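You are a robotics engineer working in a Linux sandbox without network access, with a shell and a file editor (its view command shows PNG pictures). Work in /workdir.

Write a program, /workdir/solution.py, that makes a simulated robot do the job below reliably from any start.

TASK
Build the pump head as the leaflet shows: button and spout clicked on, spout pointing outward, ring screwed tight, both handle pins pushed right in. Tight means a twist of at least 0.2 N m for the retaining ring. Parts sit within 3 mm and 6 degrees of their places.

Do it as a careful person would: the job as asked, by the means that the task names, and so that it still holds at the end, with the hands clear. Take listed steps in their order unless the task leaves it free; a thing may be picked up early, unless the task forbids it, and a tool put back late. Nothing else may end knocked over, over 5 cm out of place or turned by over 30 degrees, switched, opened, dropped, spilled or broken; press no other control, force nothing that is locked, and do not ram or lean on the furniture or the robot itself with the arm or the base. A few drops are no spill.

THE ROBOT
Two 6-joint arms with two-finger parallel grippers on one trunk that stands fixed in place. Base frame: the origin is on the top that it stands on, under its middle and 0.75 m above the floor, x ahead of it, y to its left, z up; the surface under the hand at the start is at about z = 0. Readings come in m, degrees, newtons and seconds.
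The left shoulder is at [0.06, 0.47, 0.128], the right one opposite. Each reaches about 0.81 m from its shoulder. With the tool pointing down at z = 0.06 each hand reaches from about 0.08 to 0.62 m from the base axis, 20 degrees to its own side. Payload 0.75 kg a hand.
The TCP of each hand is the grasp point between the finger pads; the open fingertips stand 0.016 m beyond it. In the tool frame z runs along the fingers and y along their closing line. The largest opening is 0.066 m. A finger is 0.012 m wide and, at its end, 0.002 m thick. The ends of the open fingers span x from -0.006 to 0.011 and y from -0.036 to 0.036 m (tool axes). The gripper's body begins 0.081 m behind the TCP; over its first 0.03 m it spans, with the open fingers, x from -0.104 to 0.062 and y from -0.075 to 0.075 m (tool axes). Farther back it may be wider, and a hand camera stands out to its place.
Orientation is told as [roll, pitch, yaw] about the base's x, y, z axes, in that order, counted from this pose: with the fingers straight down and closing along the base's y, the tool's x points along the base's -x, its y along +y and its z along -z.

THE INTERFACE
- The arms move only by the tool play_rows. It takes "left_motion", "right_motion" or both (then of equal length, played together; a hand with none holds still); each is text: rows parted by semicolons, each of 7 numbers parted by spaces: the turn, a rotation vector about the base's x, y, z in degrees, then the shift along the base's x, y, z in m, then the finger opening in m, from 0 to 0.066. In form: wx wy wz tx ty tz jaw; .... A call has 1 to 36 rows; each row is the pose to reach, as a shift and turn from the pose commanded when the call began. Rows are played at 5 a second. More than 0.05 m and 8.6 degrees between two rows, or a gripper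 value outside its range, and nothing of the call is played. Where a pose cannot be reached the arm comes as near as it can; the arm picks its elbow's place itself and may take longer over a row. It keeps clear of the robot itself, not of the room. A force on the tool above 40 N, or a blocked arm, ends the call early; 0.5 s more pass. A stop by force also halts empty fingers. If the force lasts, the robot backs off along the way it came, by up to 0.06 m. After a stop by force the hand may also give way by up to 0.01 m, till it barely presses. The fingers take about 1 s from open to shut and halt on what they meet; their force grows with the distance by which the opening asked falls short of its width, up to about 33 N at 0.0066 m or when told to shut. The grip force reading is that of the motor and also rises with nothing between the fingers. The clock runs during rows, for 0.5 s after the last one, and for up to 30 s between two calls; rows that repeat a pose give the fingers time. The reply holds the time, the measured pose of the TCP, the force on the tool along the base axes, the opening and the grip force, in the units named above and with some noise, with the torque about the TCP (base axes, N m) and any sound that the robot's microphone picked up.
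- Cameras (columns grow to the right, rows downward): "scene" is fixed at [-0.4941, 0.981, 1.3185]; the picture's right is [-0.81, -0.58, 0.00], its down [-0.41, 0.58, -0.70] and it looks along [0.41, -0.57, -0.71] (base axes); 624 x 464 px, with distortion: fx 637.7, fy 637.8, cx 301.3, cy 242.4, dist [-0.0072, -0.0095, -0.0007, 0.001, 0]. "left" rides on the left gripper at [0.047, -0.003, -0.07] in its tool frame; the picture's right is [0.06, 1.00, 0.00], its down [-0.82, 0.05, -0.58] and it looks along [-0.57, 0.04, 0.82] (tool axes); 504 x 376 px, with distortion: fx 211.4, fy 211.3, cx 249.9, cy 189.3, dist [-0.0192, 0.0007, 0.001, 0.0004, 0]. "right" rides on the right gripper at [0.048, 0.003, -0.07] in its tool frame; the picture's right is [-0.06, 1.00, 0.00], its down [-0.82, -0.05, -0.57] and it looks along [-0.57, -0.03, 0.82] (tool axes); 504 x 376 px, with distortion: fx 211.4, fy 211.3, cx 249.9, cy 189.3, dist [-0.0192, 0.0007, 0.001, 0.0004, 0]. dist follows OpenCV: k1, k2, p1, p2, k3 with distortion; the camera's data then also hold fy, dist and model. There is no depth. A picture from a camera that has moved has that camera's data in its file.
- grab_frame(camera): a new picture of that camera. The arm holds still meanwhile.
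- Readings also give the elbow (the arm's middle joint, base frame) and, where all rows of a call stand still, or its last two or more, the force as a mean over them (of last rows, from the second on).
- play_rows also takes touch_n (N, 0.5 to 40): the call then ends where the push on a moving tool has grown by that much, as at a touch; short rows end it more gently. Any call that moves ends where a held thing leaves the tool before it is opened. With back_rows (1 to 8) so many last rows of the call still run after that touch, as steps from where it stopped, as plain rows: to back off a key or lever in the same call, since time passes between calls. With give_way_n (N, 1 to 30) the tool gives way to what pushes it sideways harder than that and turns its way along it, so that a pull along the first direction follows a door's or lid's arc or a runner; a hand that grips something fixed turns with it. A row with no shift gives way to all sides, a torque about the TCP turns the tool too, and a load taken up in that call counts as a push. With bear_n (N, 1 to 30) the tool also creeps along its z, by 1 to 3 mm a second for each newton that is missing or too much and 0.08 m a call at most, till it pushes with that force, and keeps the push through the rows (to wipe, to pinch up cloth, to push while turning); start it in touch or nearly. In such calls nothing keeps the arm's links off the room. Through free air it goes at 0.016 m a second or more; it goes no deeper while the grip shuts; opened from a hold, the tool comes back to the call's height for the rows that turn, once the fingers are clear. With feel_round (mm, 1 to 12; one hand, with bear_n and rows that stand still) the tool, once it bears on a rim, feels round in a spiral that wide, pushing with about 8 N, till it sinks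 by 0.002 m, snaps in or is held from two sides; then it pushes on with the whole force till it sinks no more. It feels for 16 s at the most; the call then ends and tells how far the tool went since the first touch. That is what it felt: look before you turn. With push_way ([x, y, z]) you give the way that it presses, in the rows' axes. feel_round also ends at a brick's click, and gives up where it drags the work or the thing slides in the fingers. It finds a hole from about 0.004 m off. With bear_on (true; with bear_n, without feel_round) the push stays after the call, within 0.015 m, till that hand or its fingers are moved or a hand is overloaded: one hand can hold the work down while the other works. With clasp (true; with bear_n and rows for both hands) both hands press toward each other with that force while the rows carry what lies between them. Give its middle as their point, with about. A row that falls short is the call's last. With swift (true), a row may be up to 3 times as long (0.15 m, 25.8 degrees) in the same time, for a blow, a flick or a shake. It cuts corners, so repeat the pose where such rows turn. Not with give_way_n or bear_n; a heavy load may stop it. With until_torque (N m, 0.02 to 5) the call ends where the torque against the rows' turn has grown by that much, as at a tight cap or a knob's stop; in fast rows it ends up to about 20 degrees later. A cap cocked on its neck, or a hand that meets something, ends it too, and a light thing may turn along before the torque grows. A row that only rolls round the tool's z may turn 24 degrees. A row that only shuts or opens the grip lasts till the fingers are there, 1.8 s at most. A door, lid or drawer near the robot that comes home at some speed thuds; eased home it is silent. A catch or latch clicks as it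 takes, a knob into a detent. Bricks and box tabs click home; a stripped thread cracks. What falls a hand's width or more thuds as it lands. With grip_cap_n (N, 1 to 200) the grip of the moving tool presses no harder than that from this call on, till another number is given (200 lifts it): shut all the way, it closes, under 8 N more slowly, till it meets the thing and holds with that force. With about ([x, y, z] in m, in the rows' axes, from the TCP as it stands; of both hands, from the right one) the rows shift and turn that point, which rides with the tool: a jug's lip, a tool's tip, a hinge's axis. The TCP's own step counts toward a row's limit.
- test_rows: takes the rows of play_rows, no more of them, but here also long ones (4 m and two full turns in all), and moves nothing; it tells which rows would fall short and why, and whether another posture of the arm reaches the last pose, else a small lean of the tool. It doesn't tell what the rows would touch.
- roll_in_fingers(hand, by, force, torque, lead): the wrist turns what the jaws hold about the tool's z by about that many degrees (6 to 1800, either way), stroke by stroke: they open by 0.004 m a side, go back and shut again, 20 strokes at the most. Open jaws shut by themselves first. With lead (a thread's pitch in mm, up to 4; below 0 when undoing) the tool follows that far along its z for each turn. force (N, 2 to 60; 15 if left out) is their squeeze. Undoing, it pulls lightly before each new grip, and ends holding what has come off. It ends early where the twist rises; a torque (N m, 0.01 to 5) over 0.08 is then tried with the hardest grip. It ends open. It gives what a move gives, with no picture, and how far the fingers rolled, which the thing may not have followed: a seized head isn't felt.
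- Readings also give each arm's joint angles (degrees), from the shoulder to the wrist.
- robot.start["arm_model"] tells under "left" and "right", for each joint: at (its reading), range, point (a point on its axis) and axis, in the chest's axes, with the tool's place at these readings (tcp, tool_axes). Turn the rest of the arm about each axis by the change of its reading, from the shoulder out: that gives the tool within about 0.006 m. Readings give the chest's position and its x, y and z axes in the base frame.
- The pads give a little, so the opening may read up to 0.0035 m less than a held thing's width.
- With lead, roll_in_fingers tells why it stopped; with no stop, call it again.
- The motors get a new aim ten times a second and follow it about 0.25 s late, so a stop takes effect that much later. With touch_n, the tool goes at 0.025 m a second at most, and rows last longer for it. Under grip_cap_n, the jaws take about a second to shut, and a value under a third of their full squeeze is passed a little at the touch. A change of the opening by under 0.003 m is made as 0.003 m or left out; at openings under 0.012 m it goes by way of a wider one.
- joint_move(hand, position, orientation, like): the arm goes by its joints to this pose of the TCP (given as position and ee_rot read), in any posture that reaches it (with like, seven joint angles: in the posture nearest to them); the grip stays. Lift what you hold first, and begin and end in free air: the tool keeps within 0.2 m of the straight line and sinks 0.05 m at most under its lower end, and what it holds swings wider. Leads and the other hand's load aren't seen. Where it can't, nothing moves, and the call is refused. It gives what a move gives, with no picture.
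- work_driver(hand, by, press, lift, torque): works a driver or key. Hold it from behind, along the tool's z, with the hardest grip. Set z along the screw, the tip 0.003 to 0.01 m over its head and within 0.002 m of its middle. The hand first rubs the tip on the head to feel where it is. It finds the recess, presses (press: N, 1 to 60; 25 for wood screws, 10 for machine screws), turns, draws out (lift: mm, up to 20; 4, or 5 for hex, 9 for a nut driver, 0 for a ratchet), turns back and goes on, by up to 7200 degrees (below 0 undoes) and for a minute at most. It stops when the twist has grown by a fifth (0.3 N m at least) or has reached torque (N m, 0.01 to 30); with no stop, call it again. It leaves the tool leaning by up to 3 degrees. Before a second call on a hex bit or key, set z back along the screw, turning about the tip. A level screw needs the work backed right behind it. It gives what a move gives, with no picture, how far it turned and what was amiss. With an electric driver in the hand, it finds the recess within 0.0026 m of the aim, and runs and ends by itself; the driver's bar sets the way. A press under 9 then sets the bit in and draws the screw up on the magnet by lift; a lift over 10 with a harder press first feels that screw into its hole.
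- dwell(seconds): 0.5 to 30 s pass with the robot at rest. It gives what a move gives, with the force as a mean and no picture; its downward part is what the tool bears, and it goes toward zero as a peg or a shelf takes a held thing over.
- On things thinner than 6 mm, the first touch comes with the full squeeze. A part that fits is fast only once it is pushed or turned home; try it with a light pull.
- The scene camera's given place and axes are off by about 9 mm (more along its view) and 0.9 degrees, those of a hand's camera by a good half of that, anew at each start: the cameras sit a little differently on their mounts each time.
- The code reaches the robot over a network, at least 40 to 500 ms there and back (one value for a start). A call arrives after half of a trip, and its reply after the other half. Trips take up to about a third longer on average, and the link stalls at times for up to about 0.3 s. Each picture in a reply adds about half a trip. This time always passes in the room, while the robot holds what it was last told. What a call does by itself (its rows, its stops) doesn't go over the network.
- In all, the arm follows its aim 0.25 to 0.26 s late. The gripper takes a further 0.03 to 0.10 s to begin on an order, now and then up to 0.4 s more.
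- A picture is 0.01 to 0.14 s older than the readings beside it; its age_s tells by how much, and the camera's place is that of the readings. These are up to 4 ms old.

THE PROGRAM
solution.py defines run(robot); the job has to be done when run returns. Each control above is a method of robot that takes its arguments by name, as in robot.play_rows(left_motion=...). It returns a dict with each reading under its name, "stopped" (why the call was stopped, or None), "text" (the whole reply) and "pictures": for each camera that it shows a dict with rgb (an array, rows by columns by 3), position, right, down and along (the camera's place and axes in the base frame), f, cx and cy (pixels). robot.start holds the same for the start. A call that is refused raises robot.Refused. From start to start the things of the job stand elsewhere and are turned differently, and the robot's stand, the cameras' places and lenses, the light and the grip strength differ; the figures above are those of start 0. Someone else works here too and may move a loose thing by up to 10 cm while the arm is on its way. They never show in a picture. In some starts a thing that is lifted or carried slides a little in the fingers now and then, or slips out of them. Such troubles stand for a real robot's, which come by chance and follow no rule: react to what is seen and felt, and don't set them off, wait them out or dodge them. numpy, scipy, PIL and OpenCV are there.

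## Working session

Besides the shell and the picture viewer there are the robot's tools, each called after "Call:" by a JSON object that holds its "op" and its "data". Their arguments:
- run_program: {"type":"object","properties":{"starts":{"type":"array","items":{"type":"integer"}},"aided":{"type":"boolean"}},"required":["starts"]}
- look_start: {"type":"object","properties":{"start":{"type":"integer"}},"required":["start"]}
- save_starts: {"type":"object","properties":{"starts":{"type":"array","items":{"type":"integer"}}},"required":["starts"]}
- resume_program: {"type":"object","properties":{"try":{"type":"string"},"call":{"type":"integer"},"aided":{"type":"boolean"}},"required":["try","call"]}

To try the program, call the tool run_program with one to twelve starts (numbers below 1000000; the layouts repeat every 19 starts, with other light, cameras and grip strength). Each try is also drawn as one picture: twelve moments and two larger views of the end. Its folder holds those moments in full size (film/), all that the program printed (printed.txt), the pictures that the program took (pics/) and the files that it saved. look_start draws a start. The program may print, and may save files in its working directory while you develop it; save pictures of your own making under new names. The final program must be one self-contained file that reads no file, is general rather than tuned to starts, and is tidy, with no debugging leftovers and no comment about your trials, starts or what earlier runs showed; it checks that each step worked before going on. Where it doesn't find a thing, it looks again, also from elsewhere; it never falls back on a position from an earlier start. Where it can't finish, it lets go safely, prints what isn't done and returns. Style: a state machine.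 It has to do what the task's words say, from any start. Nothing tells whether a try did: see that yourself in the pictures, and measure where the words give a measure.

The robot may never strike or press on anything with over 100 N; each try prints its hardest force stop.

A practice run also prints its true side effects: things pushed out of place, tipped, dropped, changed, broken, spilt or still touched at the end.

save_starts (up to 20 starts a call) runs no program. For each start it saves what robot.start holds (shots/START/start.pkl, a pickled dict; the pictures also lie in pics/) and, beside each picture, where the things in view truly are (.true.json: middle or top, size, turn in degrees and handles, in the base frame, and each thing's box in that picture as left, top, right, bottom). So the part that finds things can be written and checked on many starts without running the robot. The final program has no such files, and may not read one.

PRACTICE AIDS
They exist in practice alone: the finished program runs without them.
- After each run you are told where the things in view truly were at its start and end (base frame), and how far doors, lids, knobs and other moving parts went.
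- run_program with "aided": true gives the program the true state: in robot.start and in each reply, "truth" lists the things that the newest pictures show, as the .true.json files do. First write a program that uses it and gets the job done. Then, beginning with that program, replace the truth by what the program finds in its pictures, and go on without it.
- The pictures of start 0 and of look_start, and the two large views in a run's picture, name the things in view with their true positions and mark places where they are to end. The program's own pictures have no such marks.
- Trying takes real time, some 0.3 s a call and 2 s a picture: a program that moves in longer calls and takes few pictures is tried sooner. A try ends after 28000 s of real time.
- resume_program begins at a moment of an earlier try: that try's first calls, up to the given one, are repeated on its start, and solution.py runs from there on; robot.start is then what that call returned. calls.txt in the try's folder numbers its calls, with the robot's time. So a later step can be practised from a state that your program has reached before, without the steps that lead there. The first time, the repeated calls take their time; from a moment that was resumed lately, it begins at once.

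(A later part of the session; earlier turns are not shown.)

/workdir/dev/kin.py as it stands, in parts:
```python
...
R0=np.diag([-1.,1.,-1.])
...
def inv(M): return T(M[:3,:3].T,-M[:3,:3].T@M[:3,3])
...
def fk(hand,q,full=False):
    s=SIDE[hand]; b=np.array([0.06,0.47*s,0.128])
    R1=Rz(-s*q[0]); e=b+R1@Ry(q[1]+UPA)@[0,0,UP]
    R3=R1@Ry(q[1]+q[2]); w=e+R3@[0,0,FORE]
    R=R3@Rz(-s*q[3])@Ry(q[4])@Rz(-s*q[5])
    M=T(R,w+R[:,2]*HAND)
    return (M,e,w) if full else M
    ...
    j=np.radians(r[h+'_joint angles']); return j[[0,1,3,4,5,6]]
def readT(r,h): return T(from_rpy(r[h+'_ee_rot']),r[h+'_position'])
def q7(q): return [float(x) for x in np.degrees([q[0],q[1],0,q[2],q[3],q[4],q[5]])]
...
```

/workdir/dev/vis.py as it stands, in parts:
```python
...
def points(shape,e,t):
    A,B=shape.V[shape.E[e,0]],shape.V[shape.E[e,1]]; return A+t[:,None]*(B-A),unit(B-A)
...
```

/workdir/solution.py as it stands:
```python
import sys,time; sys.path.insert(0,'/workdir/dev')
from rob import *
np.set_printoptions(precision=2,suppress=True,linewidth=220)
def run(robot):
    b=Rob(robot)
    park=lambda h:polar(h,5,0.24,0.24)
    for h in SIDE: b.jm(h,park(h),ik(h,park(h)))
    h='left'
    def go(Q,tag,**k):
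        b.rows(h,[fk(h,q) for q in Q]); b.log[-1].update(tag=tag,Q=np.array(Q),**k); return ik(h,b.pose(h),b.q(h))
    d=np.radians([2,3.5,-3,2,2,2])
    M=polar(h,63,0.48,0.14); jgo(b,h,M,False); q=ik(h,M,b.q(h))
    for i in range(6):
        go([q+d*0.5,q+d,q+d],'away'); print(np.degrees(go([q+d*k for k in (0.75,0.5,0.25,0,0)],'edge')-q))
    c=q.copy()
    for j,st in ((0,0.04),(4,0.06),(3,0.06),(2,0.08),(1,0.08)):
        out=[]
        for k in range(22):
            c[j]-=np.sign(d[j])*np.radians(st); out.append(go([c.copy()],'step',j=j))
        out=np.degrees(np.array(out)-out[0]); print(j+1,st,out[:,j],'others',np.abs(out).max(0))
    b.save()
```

View /workdir/v/a.png

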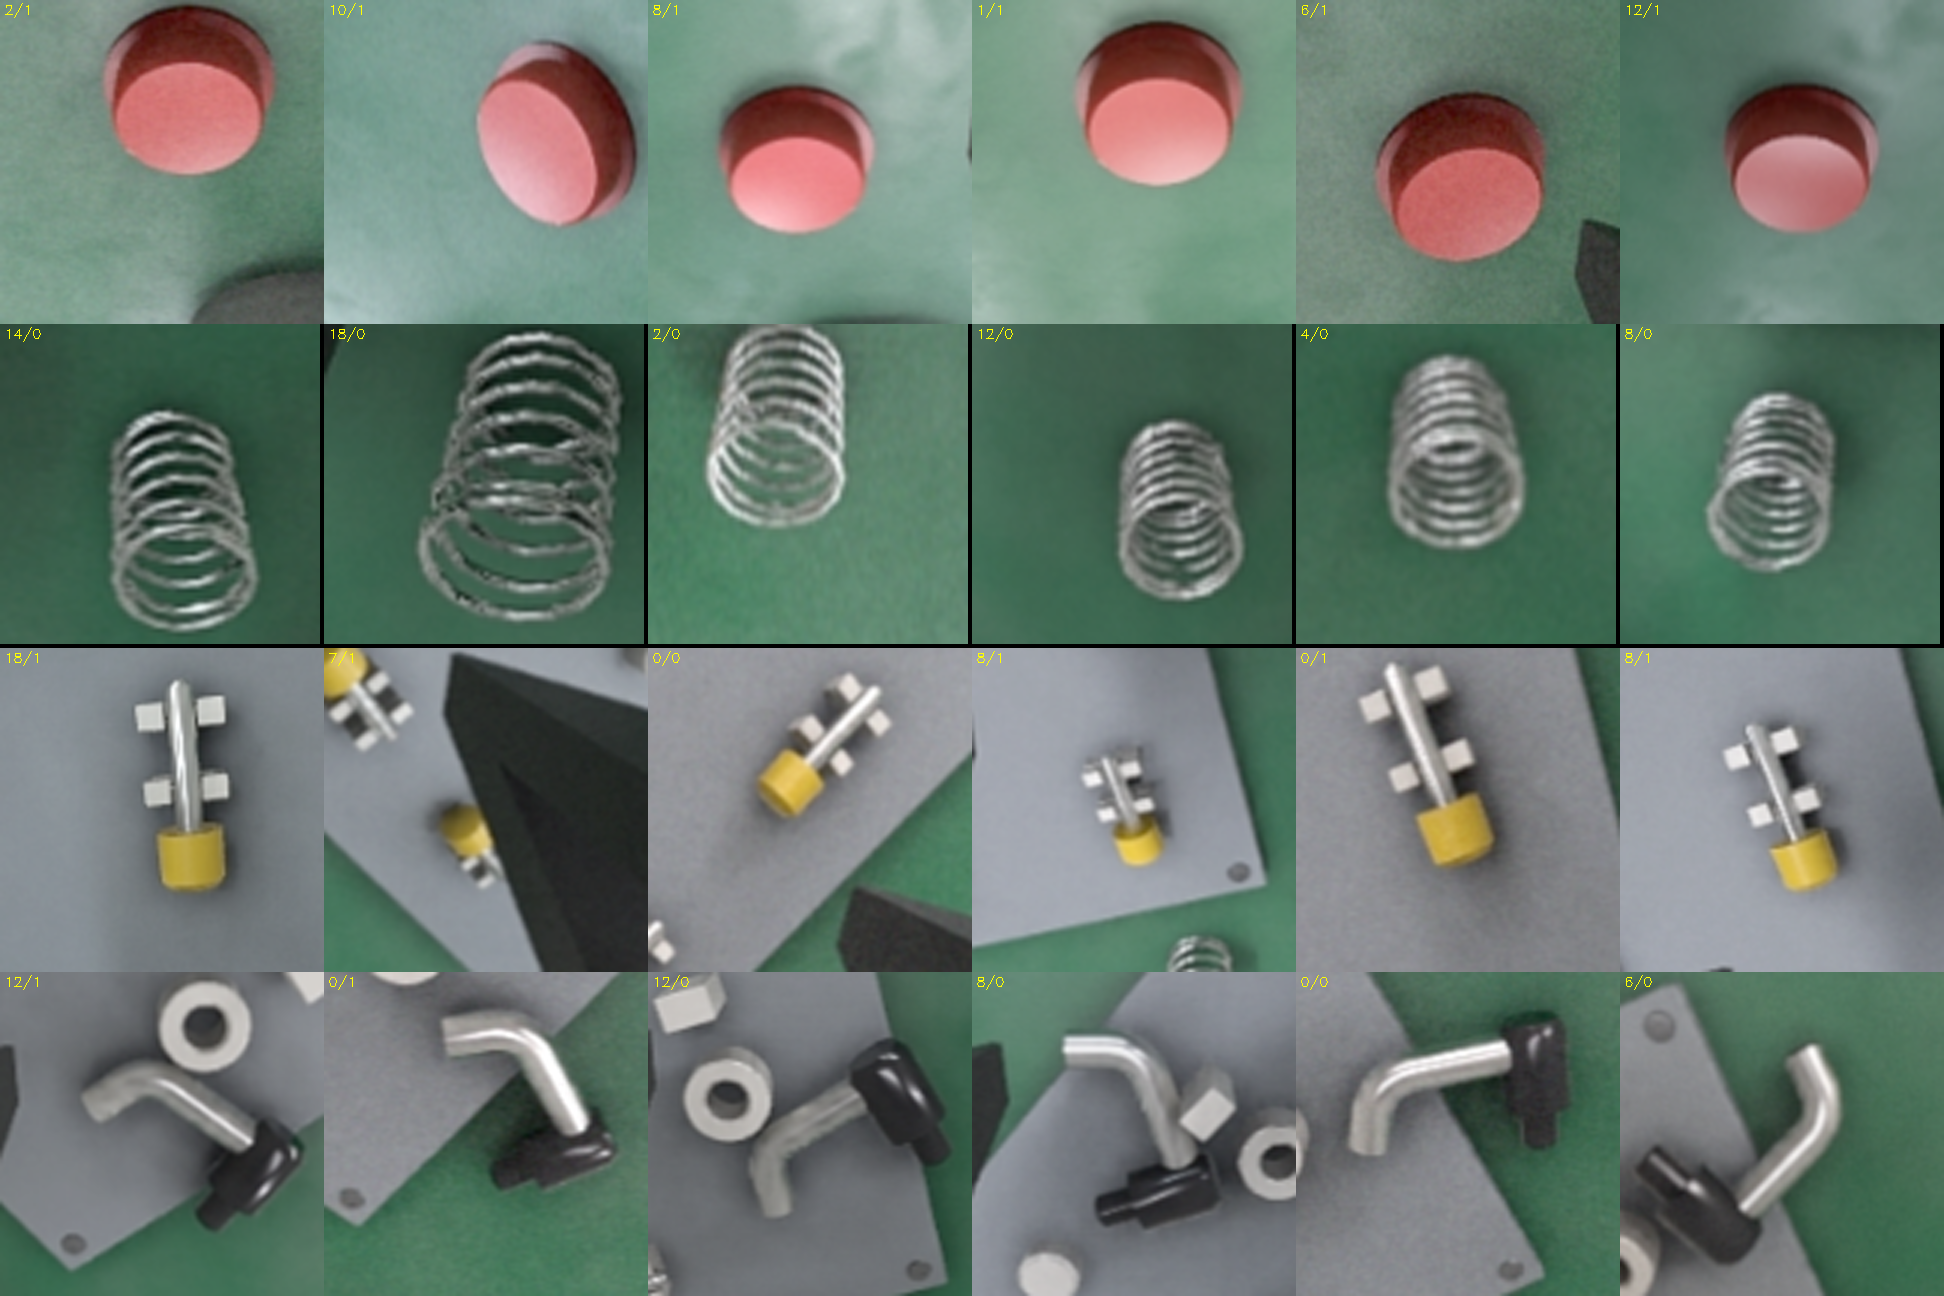

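```bash
mkdir -p /workdir/src; cd /workdir/src; cat > 00_head.py <<'EOF'
"""Builds the pump head with two soft arms, guided by their hand cameras.

Poses are 4 x 4 matrices in the base frame, in metres. Models and offsets are written in millimetres.
"""
import itertools

import cv2
import numpy as np
from scipy.spatial.transform import Rotation

MM = 0.001
DEG = np.pi / 180
EX, EY, EZ = np.eye(3)
UNITS = np.repeat([MM, DEG], 3)
EOF
cat > 10_poses.py <<'EOF'
# ---------------------------------------------------------------------------------------------- poses

def unit(v):
    return v / np.maximum(np.linalg.norm(v, axis=-1, keepdims=True), 1e-12)


def exp_turn(v):
    return cv2.Rodrigues(np.array(v, float))[0]


def log_turn(R):
    v = np.array([R[2, 1] - R[1, 2], R[0, 2] - R[2, 0], R[1, 0] - R[0, 1]]) / 2
    sin, cos = np.sqrt(v @ v), (R[0, 0] + R[1, 1] + R[2, 2] - 1) / 2
    if cos < -0.99:
        return Rotation.from_matrix(R).as_rotvec()
    return v * (np.arctan2(sin, cos) / sin if sin > 1e-12 else 1)


def pose(R=np.eye(3), p=(0, 0, 0)):
    M = np.eye(4)
    M[:3, :3], M[:3, 3] = R, p
    return M


def shift(x=0.0, y=0.0, z=0.0):
    """A shift given in millimetres."""
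    return pose(p=(x * MM, y * MM, z * MM))


def turn(axis, degrees):
    return pose(exp_turn(axis * degrees * DEG))


def inverse(M):
    return pose(M[:3, :3].T, -M[:3, :3].T @ M[:3, 3])


def apply(M, points):
    return np.asarray(points) @ M[:3, :3].T + M[:3, 3]


def nudge(M, d):
    """The pose M shifted by d[:3] and turned about its own origin by the rotation vector d[3:]."""
    return pose(exp_turn(d[3:]) @ M[:3, :3], M[:3, 3] + d[:3])


def gap(A, B):
    """The nudge that takes pose B to pose A."""
    return np.concatenate([A[:3, 3] - B[:3, 3], log_turn(A[:3, :3] @ B[:3, :3].T)])


def heading(v):
    return np.arctan2(v[1], v[0]) / DEG


def angle(a, b):
    return np.arccos(np.clip(unit(a) @ unit(b), -1, 1)) / DEG


def distance(A, B):
    """How far apart the origins of two poses are, in millimetres."""
    return np.linalg.norm(A[:3, 3] - B[:3, 3]) / MM


def grid(*spans):
    """All points of a regular grid about the origin; each span is (reach, step)."""
    axes = [np.arange(-int(reach / step), int(reach / step) + 1) * step for reach, step in spans]
    return np.stack(np.meshgrid(*axes, indexing='ij'), -1).reshape(-1, len(spans))
EOF
cat > 20_mesh.py <<'EOF'
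# --------------------------------------------------------------------------------------------- meshes

def skin(loops):
    """A closed mesh (corners, triangles) over a stack of loops."""
    loops = np.asarray(loops, float)
    m, n = loops.shape[:2]
    i, j = np.meshgrid(np.arange(m - 1), np.arange(n), indexing='ij')
    a, b, k = (i * n + j).ravel(), (i * n + (j + 1) % n).ravel(), np.arange(1, n - 1)
    faces = [np.c_[a, b, b + n], np.c_[a, b + n, a + n], np.c_[0 * k, k + 1, k], np.c_[0 * k, k, k + 1] + (m - 1) * n]
    return loops.reshape(-1, 3), np.vstack(faces)


def circle(radius, n):
    a = np.arange(n) * 2 * np.pi / n
    return np.c_[np.cos(a), np.sin(a), 0 * a] * radius * (1 + (np.pi / n) ** 2 / 3)


def lathe(profile, n=24, at=(0, 0, 0), about=np.eye(4)):
    """A solid of revolution; the profile lists (radius, height) from the bottom round the outside."""
    corners, faces = skin([circle(r, n) + [0, 0, z] for r, z in profile])
    return corners @ about[:3, :3].T + at, faces


def hoop(profile, n=32):
    corners, faces = lathe(profile + profile[:1], n)
    return corners[:-n], faces[:-2 * (n - 2)] % (len(corners) - n)


def box(x0, x1, y0, y1, z0, z1):
    (x0, x1), (y0, y1) = sorted((x0, x1)), sorted((y0, y1))
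    return skin([[(x0, y0, z), (x1, y0, z), (x1, y1, z), (x0, y1, z)] for z in (z0, z1)])


def sweep(path, section, side):
    """A section carried along a path, with its second axis kept along side."""
    path = np.asarray(path, float)
    d = unit(np.diff(path, axis=0))
    along = unit(np.vstack([d[:1], d[:-1] + d[1:], d[-1:]]))
    across = np.cross(side, along) / np.sum(along * np.vstack([d, d[-1:]]), 1)[:, None]
    return skin([p + np.outer(section[:, 0], a) + np.outer(section[:, 1], side) for p, a in zip(path, across)])


def arc(centre, radius, start, end, n):
    a = np.linspace(start, end, n) * DEG
    return np.c_[np.cos(a), np.sin(a)] * radius + centre


class Shape:
    """Painted meshes with their convex edges and with points strewn over their surface."""

    def __init__(self, **painted):
        pieces = [(PAINTS.index(paint), V, F) for paint, meshes in painted.items() for V, F in meshes]
        starts = np.cumsum([0] + [len(V) for _, V, _ in pieces])
        self.corners = np.vstack([V for _, V, _ in pieces]) * MM
        self.faces = np.vstack([F + start for (_, _, F), start in zip(pieces, starts)])
        self.paint = np.concatenate([np.full(len(F), paint) for paint, _, F in pieces])
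        a, b, c = self.corners[self.faces].transpose(1, 0, 2)
        cross = np.cross(b - a, c - a)
        self.normals = unit(cross)
        self.centre = (self.corners.min(0) + self.corners.max(0)) / 2
        self.radius = np.linalg.norm(self.corners - self.centre, axis=1).max()

        edges = np.stack([self.faces, np.roll(self.faces, -1, 1)], 2).reshape(-1, 2)
        order = np.lexsort((edges[:, 0] < edges[:, 1], edges.max(1), edges.min(1)))
        edges, sides = edges[order][1::2], (order // 3).reshape(-1, 2)[:, ::-1]
        n1, n2 = self.normals[sides[:, 0]], self.normals[sides[:, 1]]
        cos = np.sum(n1 * n2, 1)
        convex = np.sum(np.cross(n1, n2) * (self.corners[edges[:, 1]] - self.corners[edges[:, 0]]), 1) > 0
        keep = convex & (cos < 0.9999)
        self.edges, self.sides, self.sharp = edges[keep], sides[keep], cos[keep] < 0.5

        area = np.cumsum(np.linalg.norm(cross, axis=1))
        self.dot_face = np.searchsorted(area, (np.arange(400) + 0.5) * area[-1] / 400)
        u, v = (np.arange(400)[:, None] * [0.7548777, 0.5698403] % 1).T
        weights = np.c_[1 - np.sqrt(u), np.sqrt(u) * (1 - v), np.sqrt(u) * v]
        self.dots = np.einsum('ij,ijk->ik', weights, self.corners[self.faces[self.dot_face]])

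    def triangles(self, M):
        return apply(M, self.corners)[self.faces]

    def on_edges(self, edge, t):
        """Points at the fractions t of the given edges, and the edges' directions."""
        a, b = self.corners[self.edges[edge, 0]], self.corners[self.edges[edge, 1]]
        return a + t[:, None] * (b - a), unit(b - a)
EOF
cat > ../dev/models.py <<'EOF'
"Parametric models for fitting the dimensions."
from core import *
def G(p): return type('o',(),p)
DIMS={}
def model(**p):
    def reg(f): DIMS[f.__name__]=(lambda q:f(G(q)),p); return f
    return reg
@model(R0=56,H0=27,c0=2,R1=40,H1=44,c1=1.2,R2=26.5,H2=54,Rb=25,Zf=16,Rs=7.7,Zs=19,Rh=4,xt=-75,yt=15,zt0=9,zt1=26,xb=64.5,Rk=11.3,zk=30.5,Rkh=6,xk=75,yk=10,zk0=11,zk1=20,yf=41,xf=9,zf=44,xs0=10.3,xs1=14.5,ys=52,zs=35,zp=34.5,Rp=2.5)
def housing(g):
    body=lathe([(g.R0,0),(g.R0,g.H0-g.c0),(g.R0-g.c0,g.H0),(g.R1,g.H0),(g.R1,g.H1-g.c1),(g.R1-g.c1,g.H1),(g.R2,g.H1),(g.R2,g.H2),(g.Rb,g.H2),(g.Rb,g.Zf),(g.Rs,g.Zf),(g.Rs,g.Zs),(g.Rh,g.Zs),(g.Rh,5)],40)
    ps=[body,lathe([(g.Rk,g.zk1-1),(g.Rk,g.zk),(g.Rkh,g.zk),(g.Rkh,g.zk1+1)],20,(g.xb,0,0)),box(g.xt,-50,-g.yt,g.yt,g.zt0,g.zt1),box(50,g.xk,-g.yk,g.yk,g.zk0,g.zk1)]
    for s in (1,-1): ps+=[box(-g.xf,g.xf,36*s,g.yf*s,25,g.zf),box(g.xs0,g.xs1,42*s,g.ys*s,25,g.zs),lathe([(g.Rp,g.yf-1),(g.Rp,g.yf+0.05)],12,(0,0,g.zp),turn(EX,-90*s))]
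    return Shape(black=ps)
@model(Rs=2.75,Zs=11,Rf=8,Zf=14,Rb=5,H=34)
def valve(g): return Shape(orange=[lathe([(g.Rs,0),(g.Rs,g.Zs),(g.Rf,g.Zs),(g.Rf,g.Zf),(g.Rb,g.Zf),(g.Rb,g.H)],16)])
@model(R=11.8,H=34,Ri=10.2,t=1.6)
def spring(g): return Shape(steel=[hoop([(g.R,0),(g.R,g.H),(g.Ri,g.H),(g.Ri,0)],20)])
@model(R=24,H=40,Rs=5.5,Hs=46)
def bellows(g): return Shape(white=[lathe([(g.R,0),(g.R,g.H),(g.Rs,g.H),(g.Rs,g.Hs)],32)])
@model(Rf=24,Zf=2.5,R0=21,R1=20,H=18)
def button(g): return Shape(red=[lathe([(g.Rf,0),(g.Rf,g.Zf),(g.R0,g.Zf),(g.R1,g.H)],32)])
@model(R=30.3,H=19,c=1,Ri=21.8,Zl=16,Rt=27)
def ring(g): return Shape(grey=[hoop([(g.R,0),(g.R,g.H-g.c),(g.R-g.c,g.H),(g.Ri,g.H),(g.Ri,g.Zl),(g.Rt,g.Zl),(g.Rt,0)],32)])
@model(yo=54,yi=42,xe=10,xo=-76,H=15,r=20,zh=7.5,Rh=2.6,xh=0)
def handle(g):
    w=g.yo-g.yi; y=g.yo-w/2; x=g.xo+w/2
    path=np.vstack([(g.xe,y),arc((x+g.r,y-g.r),g.r,90,180,7),arc((x+g.r,g.r-y),g.r,180,270,7),(g.xe,-y)])
    ps=[sweep(np.c_[path,np.zeros(len(path))],np.array([(-w/2,0),(w/2,0),(w/2,g.H),(-w/2,g.H)]),EZ)]
    ps+=[lathe([(g.Rh,g.yi-0.05),(g.Rh,g.yo+0.05)],12,(g.xh,0,g.zh),turn(EX,90*s)) for s in (1,-1)]
    return Shape(slate=ps)
@model(Rs=2.3,Rt=1.3,Zt=1.5,Zs=24,Rh=6.5,H=35)
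def pin(g): return Shape(steel=[lathe([(g.Rt,0),(g.Rs,g.Zt),(g.Rs,g.Zs+1)],12)],yellow=[lathe([(g.Rh,g.Zs),(g.Rh,g.H)],16)])
@model(Rs=5,Zs=11,Rh=9,H=35,c=2.5,Rt=4.3,zt=27,x1=33,r=13,a0=0,a1=70,L=9)
def spout(g):
    d=lambda a:np.array([np.cos(a*DEG),-np.sin(a*DEG)]); n=lambda a:np.array([np.sin(a*DEG),np.cos(a*DEG)])
    p0=np.array([0,g.zt]); c=p0+d(g.a0)*g.x1-n(g.a0)*g.r
    path=np.array([p0]+[c+n(a)*g.r for a in np.linspace(g.a0,g.a1,6)]+[c+n(g.a1)*g.r+d(g.a1)*g.L])
    return Shape(black=[lathe([(g.Rs,0),(g.Rs,g.Zs),(g.Rh,g.Zs),(g.Rh,g.H-g.c),(g.Rh-0.3*g.c,g.H-0.3*g.c),(g.Rh-g.c,g.H)],16)],steel=[sweep(np.insert(path,1,0,1),circle(g.Rt,12),EY)])
@model(X=70,Y=110,H=8,xa=-35,yv=-75,Rv=7,Hv=18,Rvh=3.3,ysp=-10,Rsp=9,Hsp=16,xc=-9,yc=65,Rc=11,Hc=20,Rch=5.5,xr=-35,yr=65,wr=4.5,lr=6,Hr=28,xp=35,y1=-64,dy=75,ya=-3,yb=11,wa=2.5,gi=3,go=8,Hp=19)
def tray(g):
    ps=[lathe([(g.Rv,7),(g.Rv,g.Hv),(g.Rvh,g.Hv),(g.Rvh,9)],16,(g.xa,g.yv,0)),lathe([(g.Rsp,7),(g.Rsp,g.Hsp)],16,(g.xa,g.ysp,0)),lathe([(g.Rc,7),(g.Rc,g.Hc),(g.Rch,g.Hc),(g.Rch,9)],20,(g.xc,g.yc,0)),box(g.xr-g.wr,g.xr+g.wr,g.yr-g.lr,g.yr+g.lr,7,g.Hr)]
    ps+=[box(g.xp+s*g.gi,g.xp+s*g.go,y+k-g.wa,y+k+g.wa,7,g.Hp) for y in (g.y1,g.y1+g.dy) for k in (g.ya,g.yb) for s in (1,-1)]
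    return Shape(grey=[box(-g.X,g.X,-g.Y,g.Y,0,g.H)],white=ps)
EOF
cat > 40_views.py <<'EOF'
# ------------------------------------------------------------------------------------------- pictures

def ramp(x, low, high):
    return np.clip((x - low) / (high - low), 0, 1)


def camera_pose(picture):
    u, _, v = np.linalg.svd(np.array([picture['right'], picture['down'], picture['along']]).T)
    return pose(u @ v, picture['position'])


class View:
    """One picture of a hand camera: its lens, its edges and what covers it."""

    def __init__(self, picture):
        self.rgb = picture['rgb']
        self.size = np.array(self.rgb.shape[1::-1])
        self.focal = np.array([picture['f'], picture.get('fy', picture['f'])])
        self.middle = np.array([picture['cx'], picture['cy']])
        self.dist = np.array(picture.get('dist', np.zeros(5)), float)
        self.covers = np.zeros((0, 3, 3))
        self.cache = {}

    def kept(self, key, make):
        if key not in self.cache:
            self.cache[key] = make()
        return self.cache[key]

    def project(self, points):
        x = points[..., :2] / np.maximum(points[..., 2:], 1e-4)
        r2 = np.minimum(x[..., :1] ** 2 + x[..., 1:] ** 2, 4)
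        k1, k2, p1, p2, k3 = self.dist
        x = x * (1 + r2 * (k1 + r2 * (k2 + r2 * k3)) + 2 * (x[..., :1] * p2 + x[..., 1:] * p1)) + r2 * [p2, p1]
        return x * self.focal + self.middle

    def rays(self, uv):
        x = np.concatenate([(uv - self.middle) / self.focal, np.ones(uv.shape[:-1] + (1,))], -1)
        for _ in range(4):
            x[..., :2] += (uv - self.project(x)) / self.focal
        return x

    def inside(self, uv):
        return ((uv > 3) & (uv < self.size - 4)).all(-1)

    def slopes(self):
        """The colour gradients along the columns and the rows, and their usual size on plain ground."""
        def make():
            g = np.sqrt(cv2.GaussianBlur(self.rgb.astype(np.float32), (0, 0), 0.7) + 4)
            gx, gy = cv2.Sobel(g, -1, 1, 0, scale=0.125), cv2.Sobel(g, -1, 0, 1, scale=0.125)
            return gx, gy, float(np.median(np.linalg.norm(gx[::4, ::4], axis=2)))
        return self.kept('slopes', make)

    def edge_field(self, blur):
        """Edge direction (as a doubled angle) times edge strength, spread over blur pixels."""
        def make():
            gx, gy, noise = self.slopes()
            xx, yy, xy = (np.einsum('ijk,ijk->ij', a, b) for a, b in ((gx, gx), (gy, gy), (gx, gy)))
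            field = np.dstack([xx - yy, 2 * xy]) / (xx + yy + (0.12 + 3 * noise) ** 2)[..., None]
            return cv2.GaussianBlur(field, (0, 0), blur) * (1 + 0.5 * blur) * self.free()[..., None]
        return self.kept(('edges', blur), make)

    def free(self):
        """1 where the hand does not cover the picture, else 0."""
        def make():
            mask = np.ones(self.rgb.shape[:2], np.uint8)
            for corners in self.project(self.covers[self.covers[..., 2].min(1) > 0.004]):
                cv2.fillConvexPoly(mask, np.clip(corners, -4000, 4000).round().astype(np.int32), 0)
            return cv2.erode(mask, np.ones((7, 7), np.uint8), borderValue=0, borderType=cv2.BORDER_CONSTANT)
        return self.kept('free', make)

    def edge_peaks(self, uv, normal, reach):
        """Offsets and strengths of the edges that cross the normals within reach pixels of uv."""
        gx, gy, noise = self.slopes()
        steps = np.arange(-reach - 1, reach + 1.01, 0.5)
        at = uv[:, None] + steps[:, None] * normal[:, None]
        gx, gy, nx, ny = sample(gx, at), sample(gy, at), normal[:, 0, None, None], normal[:, 1, None, None]
        across = cv2.GaussianBlur(np.linalg.norm(gx * nx + gy * ny, axis=2), (3, 1), 0)
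        along = np.linalg.norm(gx * ny - gy * nx, axis=2)
        a, b, c = across[:, :-2], across[:, 1:-1], across[:, 2:]
        offset = steps[1:-1] + 0.25 * (a - c) / np.minimum(a - 2 * b + c, -1e-6)
        strength = np.maximum(b - 0.7 * along[:, 1:-1] - 1.5 * noise, 0) * ((b >= a) & (b > c))
        return np.where(strength > 0, offset, 0), strength / (strength + 0.15 + 2 * noise)

    def normals(self, points, directions):
        """Where camera-frame edge points lie in the picture, and the edges' normals there."""
        uv = self.project(points)
        d = unit(self.project(points + 1e-4 * directions) - uv)
        return uv, np.stack([d[..., 1], -d[..., 0]], -1)

    def shows(self, points, triangles, slack=1.2 * MM):
        """Which camera-frame points are in the picture and behind neither the hand nor the triangles."""
        a, b, c = np.vstack([self.covers] + triangles).transpose(1, 0, 2)
        normal = np.cross(b - a, c - a)
        depth = np.sum(normal * a, 1)
        a, b, c, normal, depth = (x[depth < 0].astype(np.float32) for x in (a, b, c, normal, depth))
        near = (points - slack * unit(points)).astype(np.float32)
        behind = near @ normal.T < depth
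        for p, q in ((a, b), (b, c), (c, a)):
            behind &= near @ np.cross(p, q).T <= 0
        return (points[:, 2] > 0.015) & self.inside(self.project(points)) & ~behind.any(1)

    def outline(self, shape, M, others=(), spacing=2.5):
        """The visible edge points of a shape at camera-frame pose M: edge, place on it, whether on a contour."""
        corners = apply(M, shape.corners)
        front = np.sum(shape.normals * (inverse(M)[:3, 3] - shape.corners[shape.faces[:, 0]]), 1)[shape.sides] > 0
        contour = front[:, 0] != front[:, 1]
        edge = np.flatnonzero((contour | front[:, 0] & shape.sharp) & (corners[shape.edges, 2].max(1) > 0.02))
        a, b = corners[shape.edges[edge, 0]], corners[shape.edges[edge, 1]]
        length = np.minimum(np.linalg.norm(self.project(a) - self.project(b), axis=1), 500) / spacing
        ends = np.r_[0, np.cumsum(length)]
        at = np.arange(0.5, ends[-1], max(1, ends[-1] / 600))
        k = np.searchsorted(ends, at) - 1
        t = (at - ends[k]) / length[k]
        seen = self.shows(a[k] + t[:, None] * (b - a)[k], [corners[shape.faces], *others])
        return edge[k[seen]], t[seen], contour[edge[k[seen]]]

    def support(self, points, directions, shifts, blur):
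        """The mean edge evidence under camera-frame edge points for each camera-frame shift."""
        _, normal = self.normals(points, directions)
        field = sample(self.edge_field(blur), self.project(points + shifts[:, None]))
        nx, ny = normal.T
        return (field[..., 0] * (nx * nx - ny * ny) + field[..., 1] * 2 * nx * ny).mean(1)


def sample(image, uv):
    return cv2.remap(image, uv.astype(np.float32), None, cv2.INTER_LINEAR)
EOF
cat > 50_fit.py <<'EOF'
# ---------------------------------------------------------------------------- fitting models to edges

class Node:
    """A pose that an adjustment may change."""
    size = 6
    step = staticmethod(nudge)

    def __init__(self, value, free=True):
        self.value, self.free, self.spread = value.copy(), free, np.zeros((self.size, self.size))


class Numbers(Node):
    """Plain numbers that an adjustment may change."""
    step = staticmethod(np.add)

    def __init__(self, values):
        self.size = len(values)
        super().__init__(np.array(values, float))


WORLD = Node(np.eye(4), free=False)


class Sight:
    """A shape, placed on a node by an offset, as one view shows it. With no weight it only covers others."""

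    def __init__(self, view, shape, node, offset=np.eye(4), weight=1.0, camera=None, choose=None):
        self.view, self.shape, self.node, self.offset, self.weight = view, shape, node, offset, weight
        self.camera, self.choose = camera or view.camera, choose
        self.count, self.score = 0, 0.0

    def pose(self):
        return inverse(self.camera.value) @ self.node.value @ self.offset

    def trace(self, others, spacing=2.5):
        """Takes the edge points that should be visible now; returns their directions."""
        self.edge, self.t, contour = self.view.outline(self.shape, self.pose(), others, spacing)
        self.points, directions = self.shape.on_edges(self.edge, self.t)
        self.trust = np.where(contour, 1, 0.4)
        if self.choose:
            self.trust = self.trust * self.choose(self.points, contour)
        self.count = self.trust.sum()
        return directions

    def search(self, others, reach):
        M, directions = self.pose(), self.trace(others)
        if self.count:
            self.uv, self.normal = self.view.normals(apply(M, self.points), directions @ M[:3, :3].T)
            self.offsets, self.strengths = self.view.edge_peaks(self.uv, self.normal, reach)

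    def equations(self, width):
        """Slopes, misses and weights of the edge points, each matched with its likeliest edge."""
        P = apply(self.pose(), self.points)
        misses = self.offsets - np.sum((self.view.project(P) - self.uv) * self.normal, 1)[:, None]
        liking = self.strengths / (1 + (misses / width) ** 2)
        best = np.arange(len(P)), liking.argmax(1)
        miss = misses[best]
        weight = self.weight * self.trust * liking[best] / (1 + (miss / width) ** 2) / (1 + width ** 2)
        self.score = float(self.trust @ (self.strengths[best] * np.exp(-0.8 * miss ** 2)) / self.count)
        n = self.normal * self.view.focal
        pull = np.c_[n, -np.sum(n * P[:, :2], 1) / P[:, 2]] / P[:, 2:] @ self.camera.value[:3, :3].T
        world = apply(self.camera.value, P)
        slopes = [sign * np.c_[pull, np.cross(world - node.value[:3, 3], pull)]
                  for node, sign in ((self.node, 1), (self.camera, -1)) if node.free]
        return np.hstack(slopes) if slopes else np.zeros((len(P), 0)), miss, weight


class Tie:
    """Something known beforehand: misses(), in standard deviations, should be small."""

    def __init__(self, nodes, misses):
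        self.nodes, self.misses = [node for node in nodes if node.free], misses

    def slopes(self):
        now, columns = self.misses(), []
        for node in self.nodes:
            value = node.value
            for step in np.eye(node.size) * 1e-6:
                node.value = node.step(value, step)
                columns.append((now - self.misses()) / 1e-6)
            node.value = value
        return np.array(columns).reshape(-1, len(now)).T


def tie(node, M, sigma, on=WORLD):
    """The node stands at pose M in the frame of another; sigma is in mm and degrees, in that frame's axes."""
    return Tie([node, on], lambda: gap(inverse(on.value) @ node.value, M) / (UNITS * sigma))


def adjust(sights, ties=(), reaches=(5, 3, 2)):
    """Moves all free nodes till the shapes' edges lie on the pictures' edges and the ties are kept."""
    nodes = [n for s in sights for n in (s.node, s.camera)] + [n for t in ties for n in t.nodes]
    nodes = [n for n in dict.fromkeys(nodes) if n.free]
    ends = np.cumsum([0] + [n.size for n in nodes])
    place = {n: np.arange(start, start + n.size) for n, start in zip(nodes, ends)}

    def add(group, slopes, miss, weight):
        k = np.concatenate([place[n] for n in group if n.free] + [np.zeros(0, int)])
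        normal[np.ix_(k, k)] += slopes.T @ (slopes * weight[:, None])
        right[k] += slopes.T @ (weight * miss)

    for reach in reaches:
        for sight, others in covering(sights):
            sight.search(others, reach)
        tie_slopes = [t.slopes() for t in ties]
        for width in np.maximum(reach * np.array([0.6, 0.35, 0.2, 0.2]), 0.5):
            normal, right = np.eye(ends[-1]) * 1e-3, np.zeros(ends[-1])
            for sight in sights:
                if sight.weight and sight.count:
                    add((sight.node, sight.camera), *sight.equations(width))
            for t, slopes in zip(ties, tie_slopes):
                add(t.nodes, slopes, t.misses(), np.ones(len(slopes)))
            step = np.linalg.solve(normal, right)
            for node in nodes:
                node.value = node.step(node.value, step[place[node]])
    spread = np.linalg.inv(normal)
    for node in nodes:
        node.spread = spread[np.ix_(place[node], place[node])]


def covering(sights):
    """Each sight that has weight, with the triangles of the other shapes that may cover it in its view."""
    poses = [s.pose() for s in sights]
    centres = np.array([apply(M, s.shape.centre) for s, M in zip(sights, poses)])
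    sizes = np.arcsin(np.minimum([s.shape.radius for s in sights] / np.linalg.norm(centres, axis=1), 1))
    near = np.arccos(np.clip(unit(centres) @ unit(centres).T, -1, 1)) < sizes + sizes[:, None]
    for sight, row in zip(sights, near):
        if sight.weight:
            yield sight, [s.shape.triangles(M) for s, M, close in zip(sights, poses, row)
                          if close and s.view is sight.view and s is not sight]


def mean_score(sights):
    return sum(s.score * s.count for s in sights) / (sum(s.count for s in sights) + 1e-9)
EOF
cat > 60_kinematics.py <<'EOF'
# ----------------------------------------------------------------------------------------- kinematics

SIDES = {'left': 1, 'right': -1}
SHOULDER = np.array([0.06, 0.47, 0.128])
UPPER_ARM, UPPER_BEND, FOREARM, HAND = 0.3059, 11.23 * DEG, 0.3, 0.1997
LOWEST = np.array([-60, -60, 20, -100, 12, -168]) * DEG
HIGHEST = np.array([75.3, 66, 160, 100, 122, 168]) * DEG     # the first joint is held up by the robot's body
DOWN = pose(np.diag([-1.0, 1.0, -1.0]))


def about_y(a):
    c, s = np.cos(a), np.sin(a)
    return np.array([[c, 0, s], [0, 1, 0], [-s, 0, c]])


def about_z(a):
    c, s = np.cos(a), np.sin(a)
    return np.array([[c, -s, 0], [s, c, 0], [0, 0, 1]])


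def forward(side, q):
    """The tool's pose at the joint angles q."""
    swing = about_z(-side * q[0])
    fore = swing @ about_y(q[1] + q[2])
    R = fore @ about_z(-side * q[3]) @ about_y(q[4]) @ about_z(-side * q[5])
    elbow = SHOULDER * [1, side, 1] + UPPER_ARM * swing @ about_y(q[1] + UPPER_BEND)[:, 2]
    return pose(R, elbow + FOREARM * fore[:, 2] + HAND * R[:, 2])


def backward(side, M):
    """The joint angles for the tool pose M with the elbow up and the wrist bent down, or None if out of reach."""
    wrist = M[:3, 3] - HAND * M[:3, 2] - SHOULDER * [1, side, 1]
    cos = (wrist @ wrist - UPPER_ARM ** 2 - FOREARM ** 2) / (2 * UPPER_ARM * FOREARM)
    if abs(cos) > 1:
        return None
    swing, bend = np.arctan2(wrist[1], wrist[0]), np.arccos(cos)
    lift = np.arctan2(np.hypot(*wrist[:2]), wrist[2]) - np.arctan2(FOREARM * np.sin(bend), UPPER_ARM + FOREARM * cos)
    W = (about_z(swing) @ about_y(lift + bend)).T @ M[:3, :3]
    return np.array([-side * swing, lift - UPPER_BEND, bend + UPPER_BEND, -side * np.arctan2(W[1, 2], W[0, 2]),
                     np.arccos(np.clip(W[2, 2], -1, 1)), -side * np.arctan2(W[2, 1], -W[2, 0])])


def levers(q):
    """How hard gravity loads the shoulder, the elbow, the forearm's roll and the wrist; 1 is about the most."""
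    upper, fore = np.sin(q[1] + UPPER_BEND), q[1] + q[2]
    hand = np.sin(fore) * np.cos(q[4]) + np.cos(fore) * np.sin(q[4]) * np.cos(q[3])
    elbow = 0.8 * np.sin(fore) + 0.2 * hand
    roll = -np.sin(fore) * np.sin(q[4]) * np.sin(q[3])
    wrist = np.sin(fore) * np.cos(q[4]) * np.cos(q[3]) + np.cos(fore) * np.sin(q[4])
    return np.array([0, 0.6 * upper + 0.45 * elbow, elbow, roll, wrist, 0])


def polar(side, swing, reach, height, twist=0, lean=0):
    """A tool pose told from the shoulder: swung toward the middle, leaning outward, twisted about itself."""
    outward = pose(p=SHOULDER * [1, side, 0]) @ turn(EZ, -side * swing) @ shift(reach, 0, height)
    return outward @ turn(EY, -lean) @ turn(EZ, side * twist) @ DOWN
EOF
cat > ../build.py <<'EOF'
import glob,sys
def text(upto='99'): return '\n\n\n'.join(open(f).read().strip('\n') for f in sorted(glob.glob('/workdir/src/*.py')) if f.split('/')[-1][:2]<=upto)+'\n'
if __name__=='__main__':
    open('/workdir/dev/core.py','w').write(text())
    if 'final' in sys.argv: open('/workdir/solution.py','w').write(text())
EOF
cat > 30_models.py <<'EOF'
# --------------------------------------------------------------------------------------------- models

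PAINTS = ['black', 'slate', 'grey', 'white', 'steel', 'red', 'orange', 'yellow', 'green']


def finger(side):
    """A finger in the tool's frame when the grip is shut."""
    loops = []
    for z, bulge in ((-80, 0), (-60, 5), (-53, 7), (-47, 6), (-41, 3.2), (-37, 0), (16, 0)):
        d = 16 - z
        far, near, outer = -1.9 - 0.36 * min(d, 72), 7.9 + 0.2 * min(d, 72) + bulge, 2 + 0.43 * min(d, 60)
        loop = np.array([(far, 0.1 * d, z), (near, 0.12 * d, z), (near, outer, z), (far, outer, z)])
        loops.append((loop * [1, side, 1])[::side])
    return Shape(black=[skin(loops)])


FINGERS = {side: finger(side) for side in (1, -1)}
EOF
cd ..; python3 build.py; cd dev; python3 -c "
from models import *
for k,(f,p) in DIMS.items(): s=f(p); print(k,len(s.faces),len(s.edges),(np.ptp(s.corners,axis=0)*1000).round(1),(s.centre*1000).round(1))
import kin
q=np.radians([50,10,80,20,70,-40]); print(np.abs(kin.fk('right',q)-forward(-1,q)).max(),backward(-1,forward(-1,q))/DEG)
"
```

```text
housing 1432 824 [150.9 112.2  54. ] [ 0.4  0.  27. ]
valve 188 112 [16.2 16.2 34. ] [ 0.  0. 17.]
spring 160 100 [23.8 23.8 34. ] [ 0.  0. 17.]
bellows 252 160 [48.2 48.2 46. ] [ 0.  0. 23.]
button 252 160 [48.2 48.2 18. ] [0. 0. 9.]
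ring 448 256 [60.8 60.8 19. ] [0.  0.  9.5]
handle 212 154 [ 86.  108.1  15. ] [-33.    0.    7.5]
pin 128 108 [13.2 13.2 35. ] [ 0.   0.  17.5]
spout 376 288 [61.5 18.2 35. ] [21.7  0.  17.5]
tray 460 312 [140. 220.  28.] [ 0.  0. 14.]
0.0 [ 50.  10.  80.  20.  70. -40.]
```

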